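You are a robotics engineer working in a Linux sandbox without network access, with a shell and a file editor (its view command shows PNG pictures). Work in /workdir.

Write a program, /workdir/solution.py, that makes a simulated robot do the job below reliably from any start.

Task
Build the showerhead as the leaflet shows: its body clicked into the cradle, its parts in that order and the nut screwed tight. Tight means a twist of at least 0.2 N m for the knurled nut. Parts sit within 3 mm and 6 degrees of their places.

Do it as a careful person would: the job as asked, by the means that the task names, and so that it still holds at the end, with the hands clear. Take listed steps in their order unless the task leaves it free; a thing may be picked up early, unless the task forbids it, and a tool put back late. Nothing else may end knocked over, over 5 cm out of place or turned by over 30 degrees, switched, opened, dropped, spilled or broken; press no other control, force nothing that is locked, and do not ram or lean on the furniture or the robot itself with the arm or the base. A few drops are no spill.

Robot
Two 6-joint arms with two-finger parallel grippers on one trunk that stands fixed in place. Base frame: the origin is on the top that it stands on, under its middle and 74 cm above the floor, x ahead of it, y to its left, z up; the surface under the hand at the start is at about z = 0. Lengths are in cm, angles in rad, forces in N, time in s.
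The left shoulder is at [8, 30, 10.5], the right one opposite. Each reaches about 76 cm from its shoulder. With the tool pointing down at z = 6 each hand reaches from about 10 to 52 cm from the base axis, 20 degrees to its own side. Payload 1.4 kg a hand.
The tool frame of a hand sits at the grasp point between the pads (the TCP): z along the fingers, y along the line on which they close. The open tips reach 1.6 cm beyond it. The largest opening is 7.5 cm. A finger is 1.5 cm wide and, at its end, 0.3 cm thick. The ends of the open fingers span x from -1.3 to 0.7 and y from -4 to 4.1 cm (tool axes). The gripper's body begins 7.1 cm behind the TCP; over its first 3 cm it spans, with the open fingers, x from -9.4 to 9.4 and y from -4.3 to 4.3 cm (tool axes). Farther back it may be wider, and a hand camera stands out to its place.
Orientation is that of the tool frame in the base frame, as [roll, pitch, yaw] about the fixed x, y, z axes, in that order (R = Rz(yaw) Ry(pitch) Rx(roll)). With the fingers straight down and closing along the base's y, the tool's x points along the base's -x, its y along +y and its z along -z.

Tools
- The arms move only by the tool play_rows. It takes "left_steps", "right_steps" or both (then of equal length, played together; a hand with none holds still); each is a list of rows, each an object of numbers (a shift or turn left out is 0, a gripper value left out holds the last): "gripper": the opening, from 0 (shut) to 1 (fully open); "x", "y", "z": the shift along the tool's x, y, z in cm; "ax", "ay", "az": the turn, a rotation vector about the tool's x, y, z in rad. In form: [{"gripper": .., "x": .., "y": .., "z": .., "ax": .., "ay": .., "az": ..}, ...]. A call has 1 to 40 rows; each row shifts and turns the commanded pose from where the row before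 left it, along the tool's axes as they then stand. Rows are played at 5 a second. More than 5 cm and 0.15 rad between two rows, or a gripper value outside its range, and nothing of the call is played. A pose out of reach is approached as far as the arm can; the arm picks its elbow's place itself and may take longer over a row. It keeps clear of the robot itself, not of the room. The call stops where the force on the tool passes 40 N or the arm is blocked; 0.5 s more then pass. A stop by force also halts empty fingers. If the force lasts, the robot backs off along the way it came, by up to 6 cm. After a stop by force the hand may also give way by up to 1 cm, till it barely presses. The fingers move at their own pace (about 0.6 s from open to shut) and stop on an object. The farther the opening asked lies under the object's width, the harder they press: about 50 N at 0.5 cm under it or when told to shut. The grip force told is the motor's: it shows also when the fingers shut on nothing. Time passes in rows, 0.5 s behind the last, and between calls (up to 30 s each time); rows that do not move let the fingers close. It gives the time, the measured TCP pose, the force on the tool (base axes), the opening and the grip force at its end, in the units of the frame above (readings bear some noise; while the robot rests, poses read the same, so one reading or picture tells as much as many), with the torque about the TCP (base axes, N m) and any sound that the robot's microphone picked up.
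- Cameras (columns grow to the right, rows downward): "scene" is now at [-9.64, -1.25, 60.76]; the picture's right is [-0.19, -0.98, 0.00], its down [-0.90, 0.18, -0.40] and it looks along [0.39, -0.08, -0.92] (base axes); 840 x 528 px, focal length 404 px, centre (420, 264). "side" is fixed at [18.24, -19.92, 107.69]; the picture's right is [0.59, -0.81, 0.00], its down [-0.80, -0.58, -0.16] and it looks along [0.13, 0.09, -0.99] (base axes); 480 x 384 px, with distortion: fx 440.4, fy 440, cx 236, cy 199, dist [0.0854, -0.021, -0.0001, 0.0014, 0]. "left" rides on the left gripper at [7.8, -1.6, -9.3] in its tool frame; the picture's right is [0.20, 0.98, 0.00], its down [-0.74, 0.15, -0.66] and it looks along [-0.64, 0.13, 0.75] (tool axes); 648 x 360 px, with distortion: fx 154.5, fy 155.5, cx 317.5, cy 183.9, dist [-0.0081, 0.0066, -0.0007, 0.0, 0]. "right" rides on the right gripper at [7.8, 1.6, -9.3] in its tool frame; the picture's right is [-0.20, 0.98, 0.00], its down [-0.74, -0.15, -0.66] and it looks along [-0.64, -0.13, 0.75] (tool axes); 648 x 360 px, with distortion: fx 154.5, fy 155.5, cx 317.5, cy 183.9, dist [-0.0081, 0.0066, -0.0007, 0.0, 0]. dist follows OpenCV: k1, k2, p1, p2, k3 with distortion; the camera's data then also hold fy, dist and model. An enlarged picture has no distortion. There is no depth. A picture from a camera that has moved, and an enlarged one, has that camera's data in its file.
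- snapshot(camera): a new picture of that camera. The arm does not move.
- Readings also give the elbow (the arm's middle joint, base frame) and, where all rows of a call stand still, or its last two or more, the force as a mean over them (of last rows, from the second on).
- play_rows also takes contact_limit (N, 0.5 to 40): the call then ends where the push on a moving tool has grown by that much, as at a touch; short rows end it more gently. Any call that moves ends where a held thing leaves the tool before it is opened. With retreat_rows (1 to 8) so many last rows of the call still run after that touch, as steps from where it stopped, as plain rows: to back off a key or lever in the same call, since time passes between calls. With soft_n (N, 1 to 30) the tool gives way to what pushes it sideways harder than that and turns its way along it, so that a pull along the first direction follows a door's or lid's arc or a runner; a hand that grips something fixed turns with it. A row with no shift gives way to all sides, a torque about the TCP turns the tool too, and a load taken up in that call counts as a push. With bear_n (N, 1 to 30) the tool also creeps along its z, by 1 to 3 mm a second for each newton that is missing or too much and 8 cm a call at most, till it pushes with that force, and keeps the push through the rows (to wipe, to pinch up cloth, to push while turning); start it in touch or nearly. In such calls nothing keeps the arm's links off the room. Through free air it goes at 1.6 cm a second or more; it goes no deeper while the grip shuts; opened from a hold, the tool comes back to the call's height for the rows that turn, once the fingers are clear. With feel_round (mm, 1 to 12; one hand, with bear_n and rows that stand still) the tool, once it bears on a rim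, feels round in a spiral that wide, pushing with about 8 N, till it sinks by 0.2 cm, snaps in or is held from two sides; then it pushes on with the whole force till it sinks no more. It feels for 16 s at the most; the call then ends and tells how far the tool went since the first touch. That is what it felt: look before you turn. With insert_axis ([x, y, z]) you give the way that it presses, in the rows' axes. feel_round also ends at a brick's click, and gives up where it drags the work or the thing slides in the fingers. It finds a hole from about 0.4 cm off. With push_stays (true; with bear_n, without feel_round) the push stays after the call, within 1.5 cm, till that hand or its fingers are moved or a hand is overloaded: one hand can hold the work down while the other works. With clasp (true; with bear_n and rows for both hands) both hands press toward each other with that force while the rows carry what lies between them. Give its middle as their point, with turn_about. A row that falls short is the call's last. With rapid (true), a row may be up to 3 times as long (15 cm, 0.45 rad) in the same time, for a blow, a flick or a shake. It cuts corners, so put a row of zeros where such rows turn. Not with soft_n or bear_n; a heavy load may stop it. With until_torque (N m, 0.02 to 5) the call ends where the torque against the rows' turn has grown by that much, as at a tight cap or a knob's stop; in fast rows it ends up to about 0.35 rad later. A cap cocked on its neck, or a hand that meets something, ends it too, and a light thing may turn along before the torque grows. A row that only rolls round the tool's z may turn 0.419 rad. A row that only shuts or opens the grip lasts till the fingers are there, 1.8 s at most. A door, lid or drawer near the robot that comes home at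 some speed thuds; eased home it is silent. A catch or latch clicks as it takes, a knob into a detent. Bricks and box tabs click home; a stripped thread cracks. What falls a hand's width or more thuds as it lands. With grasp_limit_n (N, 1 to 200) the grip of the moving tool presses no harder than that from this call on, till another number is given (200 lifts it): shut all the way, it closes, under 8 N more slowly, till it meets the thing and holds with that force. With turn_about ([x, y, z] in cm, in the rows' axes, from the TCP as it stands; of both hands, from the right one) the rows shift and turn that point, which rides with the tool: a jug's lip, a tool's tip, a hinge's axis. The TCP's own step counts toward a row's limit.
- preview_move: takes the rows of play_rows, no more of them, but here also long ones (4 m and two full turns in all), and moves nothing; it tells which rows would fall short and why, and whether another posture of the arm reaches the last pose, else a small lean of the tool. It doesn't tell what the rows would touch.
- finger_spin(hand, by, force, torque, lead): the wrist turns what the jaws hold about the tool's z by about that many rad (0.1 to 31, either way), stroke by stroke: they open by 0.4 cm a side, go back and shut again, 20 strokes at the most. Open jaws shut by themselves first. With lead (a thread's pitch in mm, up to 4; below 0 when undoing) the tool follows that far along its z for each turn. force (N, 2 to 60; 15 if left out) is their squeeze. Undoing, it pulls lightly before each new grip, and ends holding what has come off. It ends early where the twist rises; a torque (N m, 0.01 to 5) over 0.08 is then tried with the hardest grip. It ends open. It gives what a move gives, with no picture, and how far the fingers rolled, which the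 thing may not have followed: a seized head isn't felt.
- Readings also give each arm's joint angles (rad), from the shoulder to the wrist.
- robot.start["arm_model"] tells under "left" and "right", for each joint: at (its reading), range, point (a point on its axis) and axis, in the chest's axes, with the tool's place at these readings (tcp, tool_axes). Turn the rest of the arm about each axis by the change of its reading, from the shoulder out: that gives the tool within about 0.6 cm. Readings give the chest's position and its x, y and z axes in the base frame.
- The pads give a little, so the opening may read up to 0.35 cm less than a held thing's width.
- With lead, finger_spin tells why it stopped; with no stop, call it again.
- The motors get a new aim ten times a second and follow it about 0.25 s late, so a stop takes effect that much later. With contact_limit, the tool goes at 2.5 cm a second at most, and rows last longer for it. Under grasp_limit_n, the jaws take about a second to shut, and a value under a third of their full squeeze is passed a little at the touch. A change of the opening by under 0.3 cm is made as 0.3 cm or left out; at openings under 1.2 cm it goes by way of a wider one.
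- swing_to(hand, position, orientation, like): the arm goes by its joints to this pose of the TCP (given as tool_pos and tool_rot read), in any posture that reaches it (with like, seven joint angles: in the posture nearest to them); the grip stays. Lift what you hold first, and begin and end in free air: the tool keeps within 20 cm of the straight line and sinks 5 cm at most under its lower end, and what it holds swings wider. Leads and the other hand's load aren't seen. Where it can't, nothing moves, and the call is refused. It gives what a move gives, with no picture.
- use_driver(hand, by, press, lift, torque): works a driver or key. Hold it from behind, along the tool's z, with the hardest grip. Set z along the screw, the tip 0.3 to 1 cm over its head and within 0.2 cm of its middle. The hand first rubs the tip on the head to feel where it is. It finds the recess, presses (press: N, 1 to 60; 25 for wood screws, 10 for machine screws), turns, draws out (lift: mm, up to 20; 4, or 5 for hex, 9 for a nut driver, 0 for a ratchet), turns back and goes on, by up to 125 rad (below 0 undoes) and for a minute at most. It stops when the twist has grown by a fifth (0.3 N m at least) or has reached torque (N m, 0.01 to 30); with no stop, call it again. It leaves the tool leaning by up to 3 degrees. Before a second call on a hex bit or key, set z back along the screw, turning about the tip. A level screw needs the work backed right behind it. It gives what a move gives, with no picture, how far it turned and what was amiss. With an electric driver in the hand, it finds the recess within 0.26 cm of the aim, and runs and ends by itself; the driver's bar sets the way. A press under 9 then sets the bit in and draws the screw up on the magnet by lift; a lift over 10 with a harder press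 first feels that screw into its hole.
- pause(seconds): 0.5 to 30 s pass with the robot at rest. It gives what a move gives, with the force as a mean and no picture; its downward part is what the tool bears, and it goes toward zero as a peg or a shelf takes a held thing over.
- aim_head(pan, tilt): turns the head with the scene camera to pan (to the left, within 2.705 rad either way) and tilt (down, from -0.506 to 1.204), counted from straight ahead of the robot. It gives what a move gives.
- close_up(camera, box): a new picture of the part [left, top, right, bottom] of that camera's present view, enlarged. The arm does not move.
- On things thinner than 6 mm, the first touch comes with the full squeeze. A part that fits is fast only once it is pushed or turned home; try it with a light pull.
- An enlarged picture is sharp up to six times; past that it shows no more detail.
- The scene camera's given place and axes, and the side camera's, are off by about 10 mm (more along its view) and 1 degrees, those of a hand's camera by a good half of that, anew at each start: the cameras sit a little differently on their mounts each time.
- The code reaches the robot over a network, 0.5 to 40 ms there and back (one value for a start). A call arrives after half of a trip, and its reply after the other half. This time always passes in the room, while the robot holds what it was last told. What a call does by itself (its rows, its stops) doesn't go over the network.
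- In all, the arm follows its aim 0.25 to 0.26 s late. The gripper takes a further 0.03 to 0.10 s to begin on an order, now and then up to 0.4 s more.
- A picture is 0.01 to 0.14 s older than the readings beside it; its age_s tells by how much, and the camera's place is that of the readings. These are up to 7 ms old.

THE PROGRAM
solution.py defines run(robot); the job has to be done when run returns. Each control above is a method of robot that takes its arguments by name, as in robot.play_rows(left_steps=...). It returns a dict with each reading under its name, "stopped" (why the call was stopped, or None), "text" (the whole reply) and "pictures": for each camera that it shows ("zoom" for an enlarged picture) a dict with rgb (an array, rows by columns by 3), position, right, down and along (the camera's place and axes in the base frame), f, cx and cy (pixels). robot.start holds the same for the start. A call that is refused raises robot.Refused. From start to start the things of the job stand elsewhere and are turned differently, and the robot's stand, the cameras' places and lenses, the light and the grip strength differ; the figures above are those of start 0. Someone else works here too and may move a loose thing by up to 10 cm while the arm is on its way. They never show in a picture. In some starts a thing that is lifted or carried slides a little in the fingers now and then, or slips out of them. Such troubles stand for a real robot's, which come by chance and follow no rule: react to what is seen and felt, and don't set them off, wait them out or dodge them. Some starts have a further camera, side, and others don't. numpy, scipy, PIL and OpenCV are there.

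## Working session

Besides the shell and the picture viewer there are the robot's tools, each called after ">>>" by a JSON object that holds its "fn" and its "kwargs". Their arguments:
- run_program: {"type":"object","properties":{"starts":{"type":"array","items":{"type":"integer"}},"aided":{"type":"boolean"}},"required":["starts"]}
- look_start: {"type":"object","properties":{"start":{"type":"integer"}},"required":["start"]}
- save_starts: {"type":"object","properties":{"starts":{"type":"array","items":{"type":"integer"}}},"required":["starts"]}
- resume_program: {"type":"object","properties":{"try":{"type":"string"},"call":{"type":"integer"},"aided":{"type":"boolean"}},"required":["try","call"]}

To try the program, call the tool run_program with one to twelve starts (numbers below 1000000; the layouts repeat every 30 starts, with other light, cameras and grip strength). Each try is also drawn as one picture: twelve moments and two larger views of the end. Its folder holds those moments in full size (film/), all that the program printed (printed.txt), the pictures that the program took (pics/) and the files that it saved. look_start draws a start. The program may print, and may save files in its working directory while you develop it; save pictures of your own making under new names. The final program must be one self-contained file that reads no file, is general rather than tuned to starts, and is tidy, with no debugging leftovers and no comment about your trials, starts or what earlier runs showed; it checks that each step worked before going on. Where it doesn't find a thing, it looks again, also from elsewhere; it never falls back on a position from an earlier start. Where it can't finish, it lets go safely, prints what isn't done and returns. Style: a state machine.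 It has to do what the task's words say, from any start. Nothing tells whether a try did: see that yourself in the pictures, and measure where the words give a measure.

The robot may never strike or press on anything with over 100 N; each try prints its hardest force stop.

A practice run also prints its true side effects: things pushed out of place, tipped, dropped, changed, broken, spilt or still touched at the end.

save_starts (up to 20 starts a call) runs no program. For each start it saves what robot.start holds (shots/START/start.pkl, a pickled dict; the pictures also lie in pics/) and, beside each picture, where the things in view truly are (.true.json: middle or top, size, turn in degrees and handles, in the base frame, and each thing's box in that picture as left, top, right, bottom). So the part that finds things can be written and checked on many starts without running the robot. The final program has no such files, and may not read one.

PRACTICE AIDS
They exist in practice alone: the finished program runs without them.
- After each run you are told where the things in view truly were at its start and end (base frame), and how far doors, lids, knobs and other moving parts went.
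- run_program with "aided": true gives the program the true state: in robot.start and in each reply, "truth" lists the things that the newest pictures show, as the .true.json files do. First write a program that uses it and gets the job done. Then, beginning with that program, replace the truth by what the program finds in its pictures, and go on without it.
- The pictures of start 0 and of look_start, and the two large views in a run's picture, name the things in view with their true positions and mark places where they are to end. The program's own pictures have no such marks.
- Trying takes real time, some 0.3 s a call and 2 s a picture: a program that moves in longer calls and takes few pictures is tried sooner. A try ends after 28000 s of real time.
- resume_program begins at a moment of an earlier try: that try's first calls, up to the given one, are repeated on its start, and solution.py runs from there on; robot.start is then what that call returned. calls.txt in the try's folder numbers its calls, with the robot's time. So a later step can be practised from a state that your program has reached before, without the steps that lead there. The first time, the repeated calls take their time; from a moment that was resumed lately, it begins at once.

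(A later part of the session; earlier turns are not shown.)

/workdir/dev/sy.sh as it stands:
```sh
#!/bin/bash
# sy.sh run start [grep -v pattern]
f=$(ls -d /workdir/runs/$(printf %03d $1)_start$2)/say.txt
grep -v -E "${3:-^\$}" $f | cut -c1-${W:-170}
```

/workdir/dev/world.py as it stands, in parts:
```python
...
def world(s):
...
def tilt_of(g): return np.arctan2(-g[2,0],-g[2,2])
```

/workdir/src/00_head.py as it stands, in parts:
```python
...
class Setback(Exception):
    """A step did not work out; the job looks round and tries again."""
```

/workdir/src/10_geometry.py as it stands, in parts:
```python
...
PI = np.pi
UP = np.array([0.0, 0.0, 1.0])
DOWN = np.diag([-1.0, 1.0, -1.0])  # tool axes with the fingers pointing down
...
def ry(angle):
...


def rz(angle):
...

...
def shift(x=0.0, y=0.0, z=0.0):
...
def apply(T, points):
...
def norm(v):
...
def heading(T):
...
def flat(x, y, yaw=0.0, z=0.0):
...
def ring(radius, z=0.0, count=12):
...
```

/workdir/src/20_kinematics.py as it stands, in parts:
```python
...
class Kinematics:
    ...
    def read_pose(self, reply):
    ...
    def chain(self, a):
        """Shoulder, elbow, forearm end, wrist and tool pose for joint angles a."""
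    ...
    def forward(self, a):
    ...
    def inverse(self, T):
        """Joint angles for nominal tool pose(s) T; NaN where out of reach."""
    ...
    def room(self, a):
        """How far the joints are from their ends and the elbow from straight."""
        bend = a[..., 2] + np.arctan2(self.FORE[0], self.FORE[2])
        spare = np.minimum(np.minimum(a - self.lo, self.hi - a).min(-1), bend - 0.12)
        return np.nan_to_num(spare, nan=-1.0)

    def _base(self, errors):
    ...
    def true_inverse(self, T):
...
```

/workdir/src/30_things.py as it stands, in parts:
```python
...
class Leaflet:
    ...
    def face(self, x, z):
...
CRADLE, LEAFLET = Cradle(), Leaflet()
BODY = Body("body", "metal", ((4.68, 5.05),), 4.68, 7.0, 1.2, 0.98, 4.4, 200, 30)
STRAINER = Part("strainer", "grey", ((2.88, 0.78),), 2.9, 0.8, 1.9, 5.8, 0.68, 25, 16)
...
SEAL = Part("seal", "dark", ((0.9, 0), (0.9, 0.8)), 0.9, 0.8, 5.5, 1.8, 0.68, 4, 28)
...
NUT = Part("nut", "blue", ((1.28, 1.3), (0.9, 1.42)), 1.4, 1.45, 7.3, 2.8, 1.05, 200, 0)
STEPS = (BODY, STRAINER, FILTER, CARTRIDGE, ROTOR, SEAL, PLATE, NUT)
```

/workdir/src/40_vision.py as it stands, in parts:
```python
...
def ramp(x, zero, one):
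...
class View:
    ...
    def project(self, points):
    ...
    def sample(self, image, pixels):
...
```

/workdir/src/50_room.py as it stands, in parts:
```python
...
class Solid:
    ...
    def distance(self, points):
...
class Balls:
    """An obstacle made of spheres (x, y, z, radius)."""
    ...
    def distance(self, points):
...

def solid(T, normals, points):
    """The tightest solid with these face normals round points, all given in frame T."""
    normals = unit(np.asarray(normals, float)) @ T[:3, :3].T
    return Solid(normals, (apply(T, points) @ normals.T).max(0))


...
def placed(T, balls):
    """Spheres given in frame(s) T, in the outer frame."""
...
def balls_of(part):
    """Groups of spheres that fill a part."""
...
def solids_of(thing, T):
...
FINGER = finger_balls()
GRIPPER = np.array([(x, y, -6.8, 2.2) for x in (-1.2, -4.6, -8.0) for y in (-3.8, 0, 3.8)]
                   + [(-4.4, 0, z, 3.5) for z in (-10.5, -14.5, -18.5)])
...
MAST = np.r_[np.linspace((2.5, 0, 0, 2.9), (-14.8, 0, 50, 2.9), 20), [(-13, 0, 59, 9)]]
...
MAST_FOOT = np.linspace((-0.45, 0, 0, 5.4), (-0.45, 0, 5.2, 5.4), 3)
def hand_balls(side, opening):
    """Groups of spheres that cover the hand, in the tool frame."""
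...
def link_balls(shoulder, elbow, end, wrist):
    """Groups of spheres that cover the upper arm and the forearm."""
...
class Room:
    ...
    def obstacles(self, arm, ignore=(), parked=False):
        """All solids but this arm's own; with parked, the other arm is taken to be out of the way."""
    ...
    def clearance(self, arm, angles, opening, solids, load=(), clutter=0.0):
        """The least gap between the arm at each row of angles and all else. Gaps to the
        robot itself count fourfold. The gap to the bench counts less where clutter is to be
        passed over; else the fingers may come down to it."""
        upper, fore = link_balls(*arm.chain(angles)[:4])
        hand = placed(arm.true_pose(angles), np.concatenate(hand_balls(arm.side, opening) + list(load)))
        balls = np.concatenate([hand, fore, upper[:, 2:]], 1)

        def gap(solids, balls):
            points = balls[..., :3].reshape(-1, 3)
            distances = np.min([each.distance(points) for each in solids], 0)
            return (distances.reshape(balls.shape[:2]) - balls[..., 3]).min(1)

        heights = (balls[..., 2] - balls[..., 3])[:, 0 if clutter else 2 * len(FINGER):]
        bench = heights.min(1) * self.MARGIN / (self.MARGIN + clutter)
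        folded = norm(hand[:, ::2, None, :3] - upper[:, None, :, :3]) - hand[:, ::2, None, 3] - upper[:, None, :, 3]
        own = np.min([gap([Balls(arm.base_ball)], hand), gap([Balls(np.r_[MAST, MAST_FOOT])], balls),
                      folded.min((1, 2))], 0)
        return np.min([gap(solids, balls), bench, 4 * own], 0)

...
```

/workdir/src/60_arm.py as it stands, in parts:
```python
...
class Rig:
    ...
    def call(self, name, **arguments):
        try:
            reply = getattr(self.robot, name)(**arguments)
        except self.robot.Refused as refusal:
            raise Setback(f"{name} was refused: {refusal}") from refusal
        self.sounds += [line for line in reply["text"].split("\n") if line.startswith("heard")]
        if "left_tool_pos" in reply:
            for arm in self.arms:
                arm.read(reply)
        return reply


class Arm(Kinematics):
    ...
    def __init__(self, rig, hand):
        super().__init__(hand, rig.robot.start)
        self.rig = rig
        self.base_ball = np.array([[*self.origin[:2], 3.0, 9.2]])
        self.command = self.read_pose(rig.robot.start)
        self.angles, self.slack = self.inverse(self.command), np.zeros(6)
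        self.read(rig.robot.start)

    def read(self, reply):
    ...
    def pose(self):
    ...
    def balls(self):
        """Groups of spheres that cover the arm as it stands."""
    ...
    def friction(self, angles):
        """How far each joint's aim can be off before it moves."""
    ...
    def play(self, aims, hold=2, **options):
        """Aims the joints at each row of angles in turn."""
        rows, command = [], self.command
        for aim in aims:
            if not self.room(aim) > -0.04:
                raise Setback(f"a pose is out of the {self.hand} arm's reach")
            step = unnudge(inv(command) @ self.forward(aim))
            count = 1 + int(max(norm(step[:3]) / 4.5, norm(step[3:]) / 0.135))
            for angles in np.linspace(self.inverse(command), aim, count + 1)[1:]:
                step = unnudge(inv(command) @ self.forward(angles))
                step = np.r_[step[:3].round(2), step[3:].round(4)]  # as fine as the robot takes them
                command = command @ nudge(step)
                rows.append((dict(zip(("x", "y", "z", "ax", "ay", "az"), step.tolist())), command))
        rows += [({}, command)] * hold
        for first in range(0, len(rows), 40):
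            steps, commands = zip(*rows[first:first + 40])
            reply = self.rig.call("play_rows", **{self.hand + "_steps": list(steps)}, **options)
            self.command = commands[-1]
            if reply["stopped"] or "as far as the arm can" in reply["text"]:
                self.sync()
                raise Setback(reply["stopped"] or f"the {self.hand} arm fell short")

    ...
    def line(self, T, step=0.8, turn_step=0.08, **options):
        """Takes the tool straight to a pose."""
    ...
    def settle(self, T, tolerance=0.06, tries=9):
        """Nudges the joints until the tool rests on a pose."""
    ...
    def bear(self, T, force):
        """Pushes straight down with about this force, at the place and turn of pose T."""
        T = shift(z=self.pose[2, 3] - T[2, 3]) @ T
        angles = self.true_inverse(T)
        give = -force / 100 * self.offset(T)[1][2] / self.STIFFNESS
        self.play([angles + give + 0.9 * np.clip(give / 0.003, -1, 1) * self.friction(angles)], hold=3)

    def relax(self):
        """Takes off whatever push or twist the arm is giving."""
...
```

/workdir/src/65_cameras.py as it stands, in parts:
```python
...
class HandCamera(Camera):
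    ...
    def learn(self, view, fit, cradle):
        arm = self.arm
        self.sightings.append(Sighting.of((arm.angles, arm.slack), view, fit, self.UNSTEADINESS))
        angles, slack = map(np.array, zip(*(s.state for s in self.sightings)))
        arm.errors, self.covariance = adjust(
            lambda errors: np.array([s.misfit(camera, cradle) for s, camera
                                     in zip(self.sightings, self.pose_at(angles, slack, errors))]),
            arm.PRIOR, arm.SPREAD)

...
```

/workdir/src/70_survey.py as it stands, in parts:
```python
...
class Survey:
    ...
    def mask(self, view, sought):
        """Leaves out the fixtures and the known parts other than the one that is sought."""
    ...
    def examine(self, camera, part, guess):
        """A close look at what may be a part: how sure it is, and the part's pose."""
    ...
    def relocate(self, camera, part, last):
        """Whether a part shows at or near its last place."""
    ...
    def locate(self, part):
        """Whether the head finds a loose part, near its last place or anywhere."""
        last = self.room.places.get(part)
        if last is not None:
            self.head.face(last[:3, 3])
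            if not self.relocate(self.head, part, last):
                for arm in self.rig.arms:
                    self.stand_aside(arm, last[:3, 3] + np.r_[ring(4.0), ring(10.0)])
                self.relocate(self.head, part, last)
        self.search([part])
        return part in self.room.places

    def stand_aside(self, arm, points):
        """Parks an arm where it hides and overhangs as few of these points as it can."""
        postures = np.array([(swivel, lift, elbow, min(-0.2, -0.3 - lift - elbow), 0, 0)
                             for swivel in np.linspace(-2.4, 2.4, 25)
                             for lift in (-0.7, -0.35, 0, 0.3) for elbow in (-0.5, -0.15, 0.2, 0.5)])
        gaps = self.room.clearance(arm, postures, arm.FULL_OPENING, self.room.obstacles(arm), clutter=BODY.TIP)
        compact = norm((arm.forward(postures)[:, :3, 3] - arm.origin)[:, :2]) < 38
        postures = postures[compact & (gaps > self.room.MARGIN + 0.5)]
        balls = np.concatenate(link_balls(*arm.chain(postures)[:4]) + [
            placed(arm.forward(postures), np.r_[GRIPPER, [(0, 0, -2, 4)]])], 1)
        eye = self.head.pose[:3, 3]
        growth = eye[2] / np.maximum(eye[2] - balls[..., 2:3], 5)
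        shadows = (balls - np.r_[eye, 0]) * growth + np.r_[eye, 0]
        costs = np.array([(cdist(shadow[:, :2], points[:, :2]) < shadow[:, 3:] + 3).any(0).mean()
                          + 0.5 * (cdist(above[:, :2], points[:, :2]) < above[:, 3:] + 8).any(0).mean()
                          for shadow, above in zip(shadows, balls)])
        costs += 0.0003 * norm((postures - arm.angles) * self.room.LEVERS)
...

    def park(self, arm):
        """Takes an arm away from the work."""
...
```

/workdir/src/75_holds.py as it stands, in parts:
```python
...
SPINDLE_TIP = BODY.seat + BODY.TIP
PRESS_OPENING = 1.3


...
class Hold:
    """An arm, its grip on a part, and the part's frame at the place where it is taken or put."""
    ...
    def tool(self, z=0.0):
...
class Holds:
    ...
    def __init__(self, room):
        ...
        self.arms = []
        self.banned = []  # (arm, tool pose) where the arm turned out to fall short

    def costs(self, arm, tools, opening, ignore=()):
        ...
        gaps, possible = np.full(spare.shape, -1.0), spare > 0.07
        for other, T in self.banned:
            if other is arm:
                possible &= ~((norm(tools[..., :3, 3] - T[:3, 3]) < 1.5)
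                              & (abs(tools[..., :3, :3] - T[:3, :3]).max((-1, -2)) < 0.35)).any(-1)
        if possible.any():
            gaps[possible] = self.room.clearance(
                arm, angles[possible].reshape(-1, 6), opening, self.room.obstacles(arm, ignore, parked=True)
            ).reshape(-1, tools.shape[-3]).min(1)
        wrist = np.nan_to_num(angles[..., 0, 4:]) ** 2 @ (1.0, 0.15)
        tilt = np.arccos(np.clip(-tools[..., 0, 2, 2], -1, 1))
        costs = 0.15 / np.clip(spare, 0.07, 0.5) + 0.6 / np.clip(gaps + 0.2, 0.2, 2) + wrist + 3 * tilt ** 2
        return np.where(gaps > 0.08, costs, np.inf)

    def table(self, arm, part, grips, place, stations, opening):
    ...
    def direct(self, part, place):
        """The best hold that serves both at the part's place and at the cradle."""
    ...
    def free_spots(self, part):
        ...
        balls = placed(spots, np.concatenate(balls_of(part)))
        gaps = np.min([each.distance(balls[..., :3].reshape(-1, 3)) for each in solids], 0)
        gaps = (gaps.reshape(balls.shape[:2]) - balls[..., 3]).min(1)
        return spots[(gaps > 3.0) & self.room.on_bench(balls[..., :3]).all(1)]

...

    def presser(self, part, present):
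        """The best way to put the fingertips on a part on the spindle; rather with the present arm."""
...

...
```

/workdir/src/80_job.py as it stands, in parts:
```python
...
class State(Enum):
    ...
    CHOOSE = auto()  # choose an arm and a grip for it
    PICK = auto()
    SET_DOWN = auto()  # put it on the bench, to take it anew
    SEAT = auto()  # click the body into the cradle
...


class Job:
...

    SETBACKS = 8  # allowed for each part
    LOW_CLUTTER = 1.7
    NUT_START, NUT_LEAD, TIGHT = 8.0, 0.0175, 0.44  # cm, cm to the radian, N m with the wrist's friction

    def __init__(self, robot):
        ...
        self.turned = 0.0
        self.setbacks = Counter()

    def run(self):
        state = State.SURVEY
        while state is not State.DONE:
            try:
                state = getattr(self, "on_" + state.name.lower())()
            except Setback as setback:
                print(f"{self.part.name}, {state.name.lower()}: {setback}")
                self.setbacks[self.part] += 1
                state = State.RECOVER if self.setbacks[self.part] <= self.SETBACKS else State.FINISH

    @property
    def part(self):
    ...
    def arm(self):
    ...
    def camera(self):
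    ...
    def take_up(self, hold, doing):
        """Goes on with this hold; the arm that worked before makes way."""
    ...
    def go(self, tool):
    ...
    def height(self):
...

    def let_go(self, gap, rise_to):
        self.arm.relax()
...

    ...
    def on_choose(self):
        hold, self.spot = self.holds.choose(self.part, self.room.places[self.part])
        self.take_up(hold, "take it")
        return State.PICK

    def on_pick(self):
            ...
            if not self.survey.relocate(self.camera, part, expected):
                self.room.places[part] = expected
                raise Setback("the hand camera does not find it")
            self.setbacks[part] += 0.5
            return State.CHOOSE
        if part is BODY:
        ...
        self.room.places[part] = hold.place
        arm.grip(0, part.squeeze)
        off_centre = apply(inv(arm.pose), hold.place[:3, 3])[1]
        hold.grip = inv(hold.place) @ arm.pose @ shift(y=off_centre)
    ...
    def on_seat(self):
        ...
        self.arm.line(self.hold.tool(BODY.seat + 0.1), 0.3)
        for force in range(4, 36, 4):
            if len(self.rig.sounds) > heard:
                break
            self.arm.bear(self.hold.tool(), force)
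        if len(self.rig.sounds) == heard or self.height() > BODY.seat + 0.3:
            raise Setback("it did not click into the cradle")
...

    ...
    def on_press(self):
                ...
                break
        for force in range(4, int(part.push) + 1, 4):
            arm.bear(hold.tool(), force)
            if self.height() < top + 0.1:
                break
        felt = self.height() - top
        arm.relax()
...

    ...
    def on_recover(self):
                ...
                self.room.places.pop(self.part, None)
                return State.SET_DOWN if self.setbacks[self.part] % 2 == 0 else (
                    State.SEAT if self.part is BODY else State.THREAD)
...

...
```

```bash
cd /workdir; cat dev/show.py; rm -f tmp/a.png; python dev/show.py 3 420 28:1:500,504,512,514,532,535; python - <<'E'
import pickle,numpy as np
L=pickle.load(open('runs/028_start1/log.pkl','rb'))
for i in range(508,540):
    n,k,e=L[i]
    if n!='close_up': print(i,n,k.get('grasp_limit_n'),[r.get('gripper') for r in k.get('left_steps',[]) if 'gripper' in r],e.get('left_gripper_width'),e.get('left_grip_force'),e.get('left_force'))
E
W=170 dev/sy.sh 28 7 'sight|mesh' | sed -n '/DONE rotor/,/CHOOSE seal/p' | head -n 20; grep -i seal runs/028_start7/printed.txt | head -5; grep -n "seal" runs/028_start7/say.txt | head
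```

```text
"""show.py cols width run:start:call,call ..."""
from lib import *
ims=[]
for a in sys.argv[3:]:
    r,s,calls=a.split(':')
    for c in calls.split(','): ims.append(label(overlay(load_view(rundir(r,s),int(c)),[]),f'{s}:{c}'))
sheet(ims,'/workdir/tmp/a.png',int(sys.argv[1]),int(sys.argv[2]))
508 play_rows None [] 3.8 0.0 [-4.6, 4.8, 2.2]
509 play_rows None [] 3.8 0.1 [3.0, -4.8, 2.0]
510 play_rows 4 [0.0] 1.29 6.6 [1.9, -3.5, 2.0]
511 pause None [] 1.29 6.6 [1.8, -3.4, 2.1]
513 play_rows None [] 1.29 6.5 [-0.6, 0.3, -2.7]
515 play_rows None [] 1.29 6.1 [-4.2, 5.1, -2.5]
516 play_rows None [] 1.29 6.5 [-5.9, 3.9, -2.6]
517 play_rows None [] 1.29 6.7 [-5.6, 3.7, -2.7]
520 play_rows None [] 1.29 7.0 [-0.4, -0.3, 3.0]
521 play_rows None [] 1.29 6.6 [-0.1, -0.1, 2.7]
522 play_rows None [] 1.29 6.7 [-0.5, -0.7, 2.2]
523 play_rows None [] 1.29 6.9 [-5.6, 3.8, -2.2]
524 play_rows None [] 1.29 6.7 [-0.1, -0.3, -2.9]
525 play_rows None [] 1.29 6.6 [1.6, -2.1, -1.8]
526 play_rows None [] 1.29 7.3 [2.6, -1.2, -2.0]
527 play_rows None [] 1.29 6.5 [-2.9, 3.1, -0.9]
530 play_rows None [] 1.29 6.1 [0.2, 0.3, 2.2]
531 play_rows None [] 1.29 6.5 [0.8, 0.7, 2.5]
534 play_rows None [] 1.75 7.8 [3.6, -2.7, 1.8]
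536 play_rows None [] 1.75 8.1 [-0.1, -1.4, 7.7]
537 play_rows None [] 1.75 8.2 [0.1, -0.3, 0.4]
538 play_rows 200 [0.4] 3.04 0.0 [1.1, 0.2, 0.9]
539 play_rows None [] 3.04 0.1 [-1.4, 0.7, -3.2]
[464 572]   DONE rotor [31.22 -2.07  4.7 ] err [ 0.22 -0.07  0.  ]
[464 572] == LOCATE seal
[468 577]   aside left [-1.2  -0.35 -0.15 -0.2   0.01  0.  ]
[469 578]   aside right [-0.8   0.31 -0.14 -0.45 -0.    0.01]
[471 578]   examine scene seal 0.18 [41.66 34.07  0.  ] err [13.16 -0.63  0.  ]
[478 581]   examine scene seal 0.22 [40.71 34.61  0.  ] err [12.21 -0.09  0.  ]
[479 581]   examine scene seal 0.27 [14.32 31.43  0.  ] err [-14.18  -3.27   0.  ]
[480 581]   examine scene seal 0.19 [14.7  32.6  -0.01] err [-13.8   -2.1   -0.01]
[484 583]   examine scene seal 0.35 [ 13.14 -32.3    0.01] err [-15.36 -67.     0.01]
[491 586]   examine scene seal 0.06 [72.77 21.66 -0.  ] err [ 44.27 -13.04  -0.  ]
[492 586]   examine scene seal 0.15 [77.55 19.83  0.05] err [ 49.05 -14.87   0.05]
[493 586]   examine scene seal 0.06 [72.99 22.91 -0.  ] err [ 44.49 -11.79  -0.  ]
[497 588]   examine scene seal 0.30 [15.02 31.09  0.01] err [-13.48  -3.61   0.01]
[498 588]   examine scene seal 0.25 [10.63 29.29  0.01] err [-17.87  -5.41   0.01]
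[499 588]   examine scene seal 0.34 [16.2  33.84  0.01] err [-12.3   -0.86   0.01]
[506 592]   examine scene seal 0.42 [ 25.96 -70.59   0.07] err [  -2.54 -105.29    0.07]
[507 592]   examine scene seal 0.24 [ 25.98 -70.93  -0.04] err [  -2.52 -105.63   -0.04]
[511 594]   examine scene seal 0.35 [ 13.09 -31.97  -0.02] err [-15.41 -66.67  -0.02]
[521 600]   examine scene seal 0.25 [14.97 31.89  0.  ] err [-13.53  -2.81   0.  ]
[522 600]   examine scene seal 0.23 [11.18 30.25 -0.  ] err [-17.32  -4.45  -0.  ]
seal, pick: a pose is out of the left arm's reach
seal, recover: a pose is out of the left arm's reach
seal, recover: a pose is out of the left arm's reach
seal, recover: a pose is out of the left arm's reach
seal, recover: a pose is out of the left arm's reach
21:[55 44]   examine scene seal 0.95 [28.8  34.69 -0.06] err [ 0.3  -0.01 -0.06]
200:[464 572] == LOCATE seal
203:[471 578]   examine scene seal 0.18 [41.66 34.07  0.  ] err [13.16 -0.63  0.  ]
204:[478 581]   examine scene seal 0.22 [40.71 34.61  0.  ] err [12.21 -0.09  0.  ]
205:[479 581]   examine scene seal 0.27 [14.32 31.43  0.  ] err [-14.18  -3.27   0.  ]
206:[480 581]   examine scene seal 0.19 [14.7  32.6  -0.01] err [-13.8   -2.1   -0.01]
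207:[484 583]   examine scene seal 0.35 [ 13.14 -32.3    0.01] err [-15.36 -67.     0.01]
208:[491 586]   examine scene seal 0.06 [72.77 21.66 -0.  ] err [ 44.27 -13.04  -0.  ]
209:[492 586]   examine scene seal 0.15 [77.55 19.83  0.05] err [ 49.05 -14.87   0.05]
210:[493 586]   examine scene seal 0.06 [72.99 22.91 -0.  ] err [ 44.49 -11.79  -0.  ]
```

View /workdir/tmp/a.png

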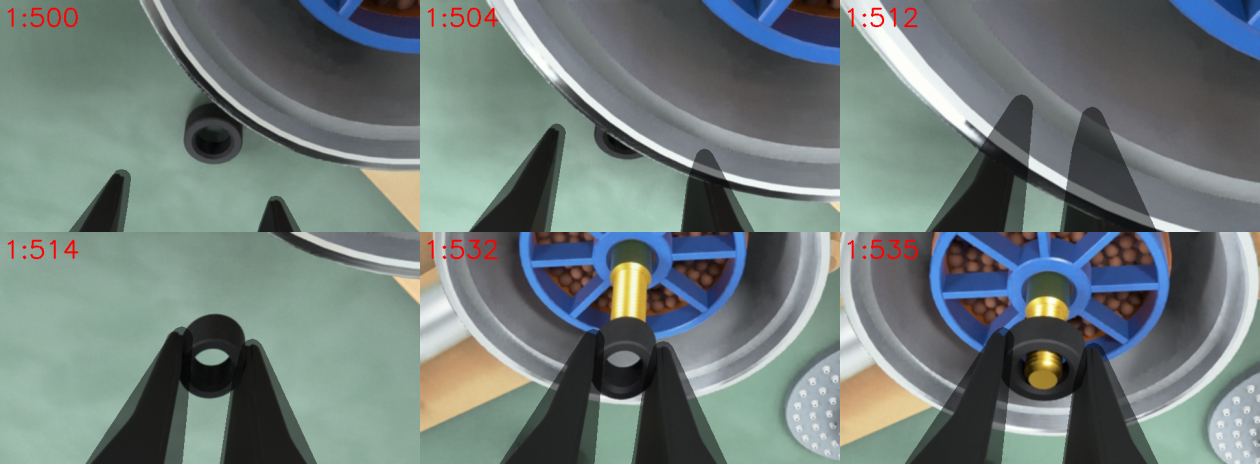

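```bash
cd /workdir; cat dev/t7.py; python - <<'E'
import re
def sub(f,a,b):
    s=open(f).read(); assert s.count(a)==1,(f,a,s.count(a)); open(f,'w').write(s.replace(a,b))
sub('src/20_kinematics.py','''        """How far the joints are from their ends and the elbow from straight."""
        bend = a[..., 2] + np.arctan2(self.FORE[0], self.FORE[2])
        spare = np.minimum(np.minimum(a - self.lo, self.hi - a).min(-1), bend - 0.12)
        return np.nan_to_num(spare, nan=-1.0)
''','''        """How far the joints are from their ends, the elbow from straight and the wrist from the base."""
        bend = a[..., 2] + np.arctan2(self.FORE[0], self.FORE[2])
        ahead = ((self.chain(a)[3] - self.origin) * rz(a[..., 0])[..., 0]).sum(-1)
        spare = np.min([np.minimum(a - self.lo, self.hi - a).min(-1), bend - 0.12, (ahead - 4) / 20], 0)
        return np.nan_to_num(spare, nan=-1.0)
''')
sub('src/70_survey.py',"postures = postures[compact & (gaps","postures = postures[compact & (arm.room(postures) > 0.1) & (gaps")
sub('src/60_arm.py','''        self.play([angles + give + 0.9 * np.clip(give / 0.003, -1, 1) * self.friction(angles)], hold=3)
''','''        aim = angles + give + 0.9 * np.clip(give / 0.003, -1, 1) * self.friction(angles)
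        count = 1 + int(norm(self.forward(aim)[:3, 3] - self.command[:3, 3]) / 0.35)
        self.play(np.linspace(self.aim, aim, count + 1)[1:], hold=3)
''')
sub('src/60_arm.py','3.0, 9.2]])','3.0, 9.8]])')
E
python - <<'E'
import sys; sys.path.insert(0,'dev')
from world import *
for s in (13,26,8,21,24):
    rig,room,holds=world(s); B=room.places[BODY]; C=room.places[CRADLE]
    print(s,'body',B[:2,3],'%.0f'%np.degrees(heading(B)),'cradle',C[:2,3],'%.0f'%np.degrees(heading(C)),[norm(B[:2,3]-a.origin[:2]).round(1) for a in rig.arms],{p.name[:4]:room.places[p][:2,3].round().tolist() for p in STEPS[1:]})
E
```

```text
from world import *
import time
for s in map(int,sys.argv[1:]) if len(sys.argv)>1 else range(30):
    rig,room,H=world(s); t=time.time(); out=f'{s:2d} '
    for p in STEPS:
        h,spot=H.choose(p,room.places[p])
        out+=f'{p.name[:3]} '+(f'{h.arm.hand[0]}{tilt_of(h.grip)*100:.0f}/{h.cost:.0f}' if np.isfinite(h.cost) else 'XXX')+('*' if spot is not None else '')+' '
        room.places.pop(p)
        if p is BODY: room.places[BODY]=room.places[CRADLE]@shift(z=1.2)
        elif p is STRAINER: q=H.presser(p); out+=f'(p{tilt_of(q.grip)*100:.0f}/{q.cost:.0f}) '
    h,span=H.screwer(); print(out,'screw',h.arm.hand[0],'%.2f'%tilt_of(h.grip),'%.1f'%span,'%.0fs'%(time.time()-t),flush=True)
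13 body [ 78.43 -16.2 ] -88 cradle [41.87 -8.82] 0 [np.float64(85.9), np.float64(73.7)] {'stra': [18.0, -10.0], 'filt': [35.0, -30.0], 'cart': [17.0, 13.0], 'roto': [51.0, -23.0], 'seal': [25.0, -11.0], 'plat': [36.0, 2.0], 'nut': [54.0, 3.0]}
26 body [ 78.88 -10.55] 119 cradle [41.37 -7.77] 1 [np.float64(83.4), np.float64(75.4)] {'stra': [23.0, -25.0], 'filt': [54.0, -26.0], 'cart': [13.0, -2.0], 'roto': [23.0, -5.0], 'seal': [40.0, 12.0], 'plat': [52.0, 6.0], 'nut': [40.0, -23.0]}
8 body [ 46.11 -50.88] 38 cradle [ 37.41 -15.43] -46 [np.float64(90.3), np.float64(45.2)] {'stra': [16.0, 15.0], 'filt': [19.0, -15.0], 'cart': [12.0, -7.0], 'roto': [24.0, 9.0], 'seal': [34.0, -2.0], 'plat': [31.0, -30.0], 'nut': [59.0, -30.0]}
21 body [17.48 -0.99] 128 cradle [42.41 18.89] -135 [np.float64(33.0), np.float64(31.2)] {'stra': [38.0, 45.0], 'filt': [60.0, 31.0], 'cart': [60.0, 50.0], 'roto': [40.0, 31.0], 'seal': [47.0, 39.0], 'plat': [27.0, 25.0], 'nut': [50.0, 12.0]}
24 body [ 60.47 -40.82] -12 cradle [ 37.69 -14.94] -45 [np.float64(89.3), np.float64(55.5)] {'stra': [26.0, 12.0], 'filt': [29.0, -23.0], 'cart': [15.0, 3.0], 'roto': [8.0, -9.0], 'seal': [23.0, -17.0], 'plat': [46.0, -6.0], 'nut': [52.0, -16.0]}
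```

```bash
cd /workdir; cat > dev/ed.py <<'E'
def sub(f,a,b):
    import glob
    f=glob.glob(f'/workdir/src/{f}*.py')[0] if f.isdigit() else f
    s=open(f).read(); assert s.count(a)==1,(f,a,s.count(a)); open(f,'w').write(s.replace(a,b))
E
python - <<'E'
import sys; sys.path.insert(0,'dev')
from ed import sub
# holds: line of sight, avoided poses as a cost, the hook
sub('75','''PRESS_OPENING = 1.3
''','''PRESS_OPENING, HOOK_OPENING = 1.3, 4.4
LINE_OF_SIGHT = np.linspace(0.2, 0.8, 8)[:, None] * (7.8, -1.6, -9.3)  # from the fingers to the hand camera
''')
sub('75','''        self.banned = []  # (arm, tool pose) where the arm turned out to fall short
''','''        self.mishaps = []  # (arm, tool pose) where something went wrong
''')
sub('75','''        for other, T in self.banned:
            if other is arm:
                possible &= ~((norm(tools[..., :3, 3] - T[:3, 3]) < 1.5)
                              & (abs(tools[..., :3, :3] - T[:3, :3]).max((-1, -2)) < 0.35)).any(-1)
        if possible.any():
            gaps[possible] = self.room.clearance(
                arm, angles[possible].reshape(-1, 6), opening, self.room.obstacles(arm, ignore, parked=True)
            ).reshape(-1, tools.shape[-3]).min(1)
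        wrist = np.nan_to_num(angles[..., 0, 4:]) ** 2 @ (1.0, 0.15)
        tilt = np.arccos(np.clip(-tools[..., 0, 2, 2], -1, 1))
        costs = 0.15 / np.clip(spare, 0.07, 0.5) + 0.6 / np.clip(gaps + 0.2, 0.2, 2) + wrist + 3 * tilt ** 2
        return np.where(gaps > 0.08, costs, np.inf)
''','''        solids = self.room.obstacles(arm, ignore, parked=True)
        if possible.any():
            gaps[possible] = self.room.clearance(
                arm, angles[possible].reshape(-1, 6), opening, solids).reshape(-1, tools.shape[-3]).min(1)
        wrist = np.nan_to_num(angles[..., 0, 4:]) ** 2 @ (1.0, 0.15)
        tilt = np.arccos(np.clip(-tools[..., 0, 2, 2], -1, 1))
        sight = distance_to(solids, apply(tools[..., 0, :, :], LINE_OF_SIGHT * (1, arm.side, 1))).min(-1)
        costs = (0.15 / np.clip(spare, 0.07, 0.5) + 0.6 / np.clip(gaps + 0.2, 0.2, 2) + wrist + 3 * tilt ** 2
                 + 1.5 * ramp(sight, 1.5, 0.5))
        for T in (T for other, T in self.mishaps if other is arm):
            costs += 1.5 * ((norm(tools[..., :3, 3] - T[:3, 3]) < 1.5)
                            & (abs(tools[..., :3, :3] - T[:3, :3]).max((-1, -2)) < 0.35)).any(-1)
        return np.where(gaps > 0.08, costs, np.inf)
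''')
sub('75','''        gaps = np.min([each.distance(balls[..., :3].reshape(-1, 3)) for each in solids], 0)
        gaps = (gaps.reshape(balls.shape[:2]) - balls[..., 3]).min(1)
        return spots[(gaps > 3.0) &''','''        return spots[(gap_to(solids, balls) > 3.0) &''')
sub('75','''    def presser(self, part, present):''','''    def hook(self, place):
        """The best way to hook one finger into the body's cup, and the shift that draws it nearer."""
        best = Hold(np.inf, None, None, None), None
        fixed = solids_of(CRADLE, self.room.places[CRADLE]) + solids_of(LEAFLET, self.room.places[LEAFLET])
        for arm, tilt, side, veer in itertools.product(self.arms, (0.6, 0.75, 0.87, 1.0), (-1, 1), np.linspace(-0.6, 0.6, 5)):
            frame = flat(*place[:2, 3], np.arctan2(*(place[:3, 3] - arm.origin)[1::-1]))
            grip = (pose(ry(-tilt) @ rz(side * PI / 2) @ DOWN, (-3.0, 0, BODY.RIM - 0.85))
                    @ shift(-0.2, side * HOOK_OPENING / 2, -1.6))
            pull = frame[:3, :3] @ rz(veer) @ (-17.0, 0, 0)
            frames = pose(p=np.array([3 * UP, 0 * UP, pull / 2, pull])) @ frame
            gap = gap_to(fixed, placed(frames, balls_of(BODY)[0])).min()
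            cost = self.costs(arm, (frames @ grip)[None], HOOK_OPENING, STEPS)[0] + abs(veer) + 3 * ramp(gap, 4, 0)
            if cost < best[0].cost:
                best = Hold(cost, arm, grip, frame), pull
        return best

    def presser(self, part, present):''')
sub('50','''def solid(T, normals, points):''','''def distance_to(solids, points):
    return np.min([each.distance(points.reshape(-1, 3)) for each in solids], 0).reshape(points.shape[:-1])


def gap_to(solids, balls):
    """The least gap between solids and each group of spheres."""
    return (distance_to(solids, balls[..., :3]) - balls[..., 3]).min(-1)


def solid(T, normals, points):''')
sub('50','''
        def gap(solids, balls):
            points = balls[..., :3].reshape(-1, 3)
            distances = np.min([each.distance(points) for each in solids], 0)
            return (distances.reshape(balls.shape[:2]) - balls[..., 3]).min(1)

''','')
sub('50','''        own = np.min([gap([Balls(arm.base_ball)], hand), gap([Balls(np.r_[MAST, MAST_FOOT])], balls),
                      folded.min((1, 2))], 0)
        return np.min([gap(solids, balls), bench, 4 * own], 0)''','''        own = np.min([gap_to([Balls(arm.base_ball)], hand), gap_to([Balls(np.r_[MAST, MAST_FOOT])], balls),
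                      folded.min((1, 2))], 0)
        return np.min([gap_to(solids, balls), bench, 3 * own], 0)''')
sub('50','robot itself count fourfold','robot itself count threefold')
# locate
sub('70','''        """Whether the head finds a loose part, near its last place or anywhere."""
        last = self.room.places.get(part)
        if last is not None:
            self.head.face(last[:3, 3])
            if not self.relocate(self.head, part, last):
                for arm in self.rig.arms:
                    self.stand_aside(arm, last[:3, 3] + np.r_[ring(4.0), ring(10.0)])
                self.relocate(self.head, part, last)
''','''        """Whether the head finds a loose part, near its last place or anywhere. A place
        that is hidden from the head is left to the hand camera."""
        last = self.room.places.get(part)
        if last is not None:
            view = self.mask(self.head.face(last[:3, 3]), part)
            hidden = view.sample(view.open, view.project(last[:3, 3] + ring(part.radius + 1))).min() < 0.5
            if not self.relocate(self.head, part, last) and hidden:
                self.room.places[part] = last
''')
# job
sub('80','''    PICK = auto()
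''','''    FETCH = auto()  # draw the body nearer if it lies out of reach
    PICK = auto()
''')
sub('80','''    SETBACKS = 8  # allowed for each part
''','''    ROUNDS = 8  # times that a state may be entered for one part
''')
sub('80','''        self.setbacks = Counter()

    def run(self):
        state = State.SURVEY
        while state is not State.DONE:
            try:
                state = getattr(self, "on_" + state.name.lower())()
            except Setback as setback:
                print(f"{self.part.name}, {state.name.lower()}: {setback}")
                self.setbacks[self.part] += 1
                state = State.RECOVER if self.setbacks[self.part] <= self.SETBACKS else State.FINISH
''','''        self.visits = Counter()

    def run(self):
        state = State.SURVEY
        while state is not State.DONE:
            self.visits[self.part, state] += 1
            if self.visits[self.part, state] > self.ROUNDS:
                state = State.FINISH
            try:
                state = getattr(self, "on_" + state.name.lower())()
            except Setback as setback:
                print(f"{self.part.name}, {state.name.lower()}: {setback}")
                state = State.RECOVER
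''')
sub('80','''        self.take_up(hold, "take it")
        return State.PICK
''','''        if self.part is BODY and not np.isfinite(hold.cost):
            return State.FETCH
        self.take_up(hold, "take it")
        return State.PICK

    def on_fetch(self):
        place = self.room.places[BODY]
        hold, pull = self.holds.hook(place)
        self.take_up(hold, "reach it")
        arm = self.arm
        arm.grip(HOOK_OPENING)
        self.go(hold.tool(3.0))
        sureness, seen = self.survey.examine(self.camera, BODY, place)
        if sureness > 0.5:
            hold.place[:3, 3] = seen[:3, 3]
        arm.settle(hold.tool(2.0), 0.2, 4)
        arm.line(hold.tool(), 0.4)
        arm.line(shift(*pull) @ hold.tool(), 0.5)
        arm.line(shift(*pull) @ hold.tool(4.0), 0.6)
        self.room.places[BODY] = shift(*pull) @ place
        self.survey.park(arm)
        del self.room.places[BODY]
        return State.LOCATE
''')
sub('80','''                self.room.places[part] = expected
                raise Setback("the hand camera does not find it")
            self.setbacks[part] += 0.5
''','''                raise Setback("the hand camera does not find it")
''')
sub('80','''        arm.grip(0, part.squeeze)
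        off_centre''','''        arm.grip(part.width - 0.25 if part is SEAL else 0, part.squeeze)
        off_centre''')
sub('80','''    def let_go(self''','''    def push_down(self, most, home):
        """Pushes harder for as long as nothing gives, till home() tells that the part is there."""
        force = 4
        for _ in range(16):
            before = self.height()
            self.arm.bear(self.hold.tool(), force)
            force += 4 * (before - self.height() < 0.2)
            if home() or force > most:
                break

    def let_go(self''')
sub('80','''        for force in range(4, 36, 4):
            if len(self.rig.sounds) > heard:
                break
            self.arm.bear(self.hold.tool(), force)
''','''        self.push_down(BODY.push, lambda: len(self.rig.sounds) > heard)
''')
sub('80','''        for force in range(4, int(part.push) + 1, 4):
            arm.bear(hold.tool(), force)
            if self.height() < top + 0.1:
                break
''','''        self.push_down(part.push, lambda: self.height() < top + 0.1)
''')
sub('80','''            arm = self.arm
            arm.relax()
''','''            arm = self.arm
            self.holds.mishaps.append((arm, arm.pose))
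            arm.relax()
''')
sub('80','self.setbacks[self.part] % 2 == 0','self.visits[self.part, State.RECOVER] % 2 == 0')
sub('30','4.4, 200, 30)','4.4, 200, 32)')
E
sed -i 's/H.presser(p)/H.presser(p,h.arm)/' dev/t7.py
cd dev; python - <<'E'
from world import *
for s in (13,26):
    rig,room,H=world(s); h,pull=H.hook(room.places[BODY]); print(s,h.arm.hand,h.cost,pull,h.arm.true_inverse(h.tool()),h.arm.true_inverse(h.tool(3)),np.arccos(-h.grip[2,2]))
    for yaw in (0,40,-40,80,-80):
        P=flat(*(room.places[BODY][:2,3]+pull[:2]*.9),np.radians(yaw)); room2=room.places[BODY]; room.places[BODY]=P; d=H.direct(BODY,P); room.places[BODY]=room2; print('  ',yaw,'%.1f'%d.cost,tilt_of(d.grip).round(2),end='')
    print()
E
timeout 550 python t7.py
```

```text
13 right 3.5304134862886376 [-15.01  -7.97   0.  ] [ 0.11  1.06 -0.65 -1.29  0.06 -1.52] [ 0.11  1.04 -0.73 -1.19  0.06 -1.52] 0.87
   0 5.3 0.75   40 5.9 0.75   -40 5.0 0.75   80 6.5 0.75   -80 5.1 0.75
26 right 4.247425664435614 [-11.08 -12.89   0.  ] [ 0.18  1.18 -0.88 -1.17  0.06 -1.52] [ 0.18  1.18 -1.   -1.06  0.06 -1.52] 0.87
   0 inf -0.0   40 inf -0.0   -40 inf -0.0   80 inf -0.0   -80 inf -0.0
 0 bod r30/2 str l15/2 (p15/2) fil r15/2 car r30/2 rot r15/2 sea r15/2 pla l15/2 nut l15/2  screw r -0.00 2.9 1s
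 1 bod r30/2 str l15/2 (p15/2) fil l30/2 car l15/2 rot l15/2 sea l15/3 pla l15/2 nut l30/2  screw l -0.00 2.9 1s
 2 bod r-0/2 str r30/2 (p15/2) fil r30/2 car r30/2 rot l30/3 sea r30/2 pla r15/2 nut r15/2  screw r -0.00 2.9 1s
 3 bod r15/2 str l30/2 (p30/2) fil r15/2 car r15/2 rot r30/2 sea r15/2 pla r15/2 nut XXX  screw r -0.00 2.9 1s
 4 bod r30/3 str r15/2 (p15/2) fil r15/2 car r15/2 rot r15/2 sea r15/2 pla r15/2 nut r30/2  screw r -0.00 2.9 1s
 5 bod r-0/2 str r15/2 (p15/2) fil r45/3 car r60/5 rot l30/3 sea r15/2 pla r15/2 nut r15/2  screw r -0.00 2.9 1s
 6 bod r15/3 str l15/2 (p30/2) fil l15/2 car l15/2 rot l15/2 sea l15/2 pla l30/2 nut r15/2  screw l -0.00 2.9 1s
 7 bod r-0/2 str r30/2 (p30/2) fil r15/2 car l30/2 rot r15/2 sea l15/2 pla r15/2 nut r30/2  screw r -0.00 2.9 1s
 8 bod r-15/4 str r30/2 (p15/2) fil r15/2 car r15/2 rot r15/2 sea r15/2 pla r15/2 nut r45/3  screw r -0.00 2.9 1s
 9 bod r15/2 str r15/2 (p15/2) fil r15/2 car r15/2 rot l30/2 sea r15/2 pla r30/2 nut r15/2  screw r -0.00 2.9 1s
10 bod r30/2 str l15/2 (p15/2) fil l15/2 car l15/2 rot l15/2 sea l15/2 pla l30/2 nut l15/2  screw l -0.00 2.9 1s
11 bod l-30/4 str l15/2 (p15/2) fil l15/2 car l15/2 rot l15/2 sea l15/2 pla l30/2 nut l15/2  screw l -0.00 2.9 1s
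12 bod r15/2 str l15/2 (p30/2) fil r15/2 car l15/2 rot r15/2 sea l15/2 pla l30/2 nut r15/2  screw r -0.00 2.9 1s
13 bod XXX str r30/2 (p30/2) fil r30/2 car r30/2 rot r30/2 sea r30/2 pla r30/2 nut r60/4  screw r 0.15 2.6 1s
14 bod r15/2 str r15/2 (p15/2) fil r15/2 car r30/2 rot r-0/3 sea r30/2 pla r15/2 nut r15/2  screw r -0.00 2.9 1s
15 bod r30/2 str l15/2 (p15/2) fil l15/2 car l15/2 rot l15/2 sea l30/2 pla l15/2 nut l15/2  screw l -0.00 2.9 1s
16 bod r-30/4 str r30/2 (p15/2) fil r15/2 car r15/2 rot r15/2 sea r30/2 pla r30/2 nut r15/2  screw r -0.00 2.9 1s
17 bod l45/3 str l15/2 (p15/2) fil l15/2 car l15/2 rot l15/2 sea l15/2 pla l15/1 nut l15/2  screw l -0.00 2.9 1s
18 bod r-0/3 str l15/2 (p30/2) fil r15/2 car l15/2 rot l30/2 sea l15/2 pla r15/2 nut r30/2  screw r 0.15 2.9 1s
19 bod r15/2 str l15/2 (p30/2) fil r15/2 car r30/2 rot l15/2 sea r15/2 pla r15/2 nut l30/2  screw r 0.15 2.9 1s
20 bod r15/2 str l15/2 (p30/2) fil r15/2 car l15/2 rot l15/2 sea r15/2 pla r45/2 nut r15/2  screw r 0.15 2.9 1s
21 bod l15/2 str l15/2 (p30/2) fil l45/3 car l60/4 rot l15/2 sea l15/2 pla l15/2 nut l30/3  screw l 0.15 2.9 0s
22 bod r-15/4 str l15/2 (p15/2) fil l15/2 car l15/2 rot l15/2 sea l15/2 pla l30/2 nut l30/2  screw l -0.00 2.9 1s
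23 bod r15/2 str l30/2 (p30/2) fil r15/2 car l15/2 rot l15/2 sea r30/2 pla r30/2 nut l30/2  screw r -0.00 2.9 1s
24 bod r60/5 str r30/2 (p15/2) fil r15/2 car r15/2 rot r15/2 sea r15/2 pla r30/2 nut r30/2  screw r -0.00 2.9 1s
25 bod r15/2 str l15/2 (p30/2) fil l-0/3 car l15/2 rot r15/2 sea r15/2 pla r30/2 nut r15/3  screw r -0.00 2.9 1s
26 bod XXX str r30/2 (p30/2) fil r30/2 car r30/2 rot r30/2 sea r45/3 pla l45/3 nut r30/2  screw r 0.15 2.7 1s
27 bod r15/2 str r30/2 (p15/2) fil r15/2 car r15/2 rot l30/2 sea r15/2 pla r15/2 nut r15/2  screw r -0.00 2.9 1s
28 bod r30/2 str r15/2 (p30/2) fil r15/2 car l15/2 rot r15/2 sea l15/2 pla l30/2 nut r15/2  screw r -0.00 2.9 1s
29 bod r-0/2 str l30/2 (p30/2) fil r15/2 car r15/2 rot r30/2 sea l30/2 pla r15/2 nut r15/2  screw r -0.00 2.9 1s
```

```bash
cd /workdir/dev; python - <<'E'
from world import *
rig,room,H=world(3); print(room.places[NUT][:2,3],room.places[CRADLE][:2,3],[a.origin for a in rig.arms])
L=pickle.load(open('../runs/028_start1/log.pkl','rb'))
rig,room,H=world(1); arm=rig.arms[0]
names=['f1']*len(FINGER)+['f2']*len(FINGER)+['g%d'%i for i in range(len(GRIPPER))]+['c0','c1']
def rep(a):
    hand=placed(arm.forward(a),np.concatenate(hand_balls(arm.side,7.5))); d=norm(hand[:,:3]-np.r_[arm.origin[:2],3])-hand[:,3]
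    up,fore=link_balls(*arm.chain(a)[:4]); f=norm(hand[:,None,:3]-up[None,:,:3])-hand[:,None,3]-up[None,:,3]
    return 'base %.2f %s'%(d.min(),names[d.argmin()])+' folded %.2f'%f.min()+' cam %s'%(hand[-2,:3]-np.r_[arm.origin[:2],0])
for i,(n,k,e) in enumerate(L):
    if 'as far as' in e.get('text',''):
        print(i,[l for l in e['text'].split('\n') if 'as far' in l][0][:230]); 
        for j in (i-1,i):
            if 'left_tool_pos' in L[j][2]: a=arm.inverse(arm.read_pose(L[j][2])); print('   ',a,rep(a))
E
grep -n "fell short" -B4 ../runs/028_start1/say.txt | cut -c1-150 | grep -v -E "examine|mesh"; grep -n -i "preview" -l ../dev/*.py
```

```text
[ 13.6 -22.3] [26.1  -6.84] [array([ 6. , 30. , 10.5]), array([  6. , -30. ,  10.5])]
194 left hand out of reach, approached as far as the arm can: row 3 (row 3: the arm would meet the robot's body; short by 0.4 cm and 0.0 rad)
    [-1.45 -0.47  1.   -0.66  0.05  0.46] base 10.58 c0 folded 2.50 cam [-6.49 -6.06 11.76]
212 left hand out of reach, approached as far as the arm can: row 3 (row 3: the arm would meet the robot's body; short by 0.4 cm and 0.0 rad)
    [-1.45 -0.48  0.99 -0.65  0.05  0.46] base 10.71 c0 folded 2.42 cam [-6.42 -6.06 12.  ]
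230 left hand out of reach, approached as far as the arm can: row 3 (row 3: the arm would meet the robot's body; short by 0.3 cm and 0.0 rad)
    [-1.45 -0.47  1.   -0.66  0.05  0.46] base 10.54 c0 folded 2.53 cam [-6.44 -6.16 11.68]
105:[195 254] !! SETBACK the left arm fell short
--
118:[213 283] !! SETBACK the left arm fell short
--
131:[231 312] !! SETBACK the left arm fell short
../dev/e1.py
../dev/e9.py
```

```bash
cd /workdir/dev; cat e9.py self2.py; ls ../runs | tr '\n' ' '; grep -l "preview" ../runs/*/calls.txt
```

```text
def run(robot):
    L=Arm(robot,'left'); rng=np.random.default_rng(0); out=[]; t0=time.time()
    while len(out)<1500 and time.time()-t0<400:
        p=np.array([rng.uniform(-14,26),rng.uniform(-12,50),rng.uniform(1.8,8)]); az=np.arctan2(p[1]-30,p[0]-6)
        T=tool(p,az+rng.uniform(-2,2),rng.uniform(-.6,.5)); U=shift(z=12-p[2])@T; a=L.k.inverse(T); au=L.k.inverse(U)
        if min(L.k.room(a),L.k.room(au))<.03: continue
        P=[L.k.forward(x) for x in np.linspace(L.a,np.r_[au[0],L.a[1:]],5)]+[U,T]
        rows=[dict(zip(KEYS,map(float,unnudge(inv(A)@B)))) for A,B in zip(P,P[1:])]
        try: r=robot.preview_move(left_steps=rows)
        except robot.Refused as e: print(e); continue
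        if len(out)<6: print({k:v for k,v in r.items() if k!='truth'})
        out.append((a,T,r['text']))
    print(len(out),time.time()-t0); pickle.dump(out,open('prev.pkl','wb'))
from lib import *
from scipy.optimize import minimize
D=pickle.load(open('tmp/self.pkl','rb')); start=pickle.load(open('shots/1/start.pkl','rb')); k=Kinematics('left',start)
A=np.array([d[0] for d in D]); bad=np.array([d[2] for d in D]); print(bad.mean())
sh,el,en,wr,T=k.chain(A); B=hand_balls(1,7.5); P=apply(T,B[:,:3]); R=B[:,3]; LP,LR=link_balls(sh,el,en,wr)
def dist(rod,P,R): return (rod.distance(P)-R)
def F(x):
    base=dist(Rod(np.array([6,30,x[4]]),np.array([6,30,x[5]]),x[0]),P,R).min(1)
    up=dist(Rod(sh[:,None],el[:,None],x[1]),P,R).min(1)
    AP=np.concatenate([P,LP[:,3:]],1); AR=np.r_[R,LR[3:]]
    mast=dist(Rod(np.array([2.5,0,0]),np.array([-14.8,0,50]),x[2]),AP,AR).min(1)
    foot=dist(Rod(np.array([x[6],0,0]),np.array([x[6],0,x[7]]),x[3]),P,R).min(1)
    return np.c_[base,up,mast,foot]
def cost(x):
    d=F(x).min(1); return (np.logaddexp(0,3*d[bad]).sum()*3+np.logaddexp(0,-3*d[~bad]).sum())
r=minimize(cost,[8,4.8,2.5,5.5,0,6,0,4],method='Powell'); print(r.x); d=F(r.x); m=d.min(1)
for j in range(4):
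    s=d.argmin(1)==j; print(j,s.sum(),'refused but clear by',np.sort(m[s&bad])[-5:],'allowed but in by',np.sort(m[s&~bad])[:8])
002_start1 004_start1 005_start1 006_start1 007_start1 007_start31 008_start1 009_start1 010_start1 011_start1 012_start1 013_start1 014_start1 015_start1 016_start1 017_start1 018_start1 019_start1 020_start1 021_start1 022_start1 023_start1 024_start0 024_start1 024_start2 024_start3 024_start4 024_start5 024_start6 024_start7 024_start8 024_start9 025_start10 025_start11 025_start12 025_start13 025_start14 025_start15 025_start16 025_start17 025_start18 025_start19 026_start20 026_start21 026_start22 026_start23 026_start24 026_start25 026_start26 026_start27 026_start28 026_start29 027_start0 027_start13 027_start14 028_start1 028_start7 ../runs/006_start1/calls.txt
../runs/015_start1/calls.txt
```

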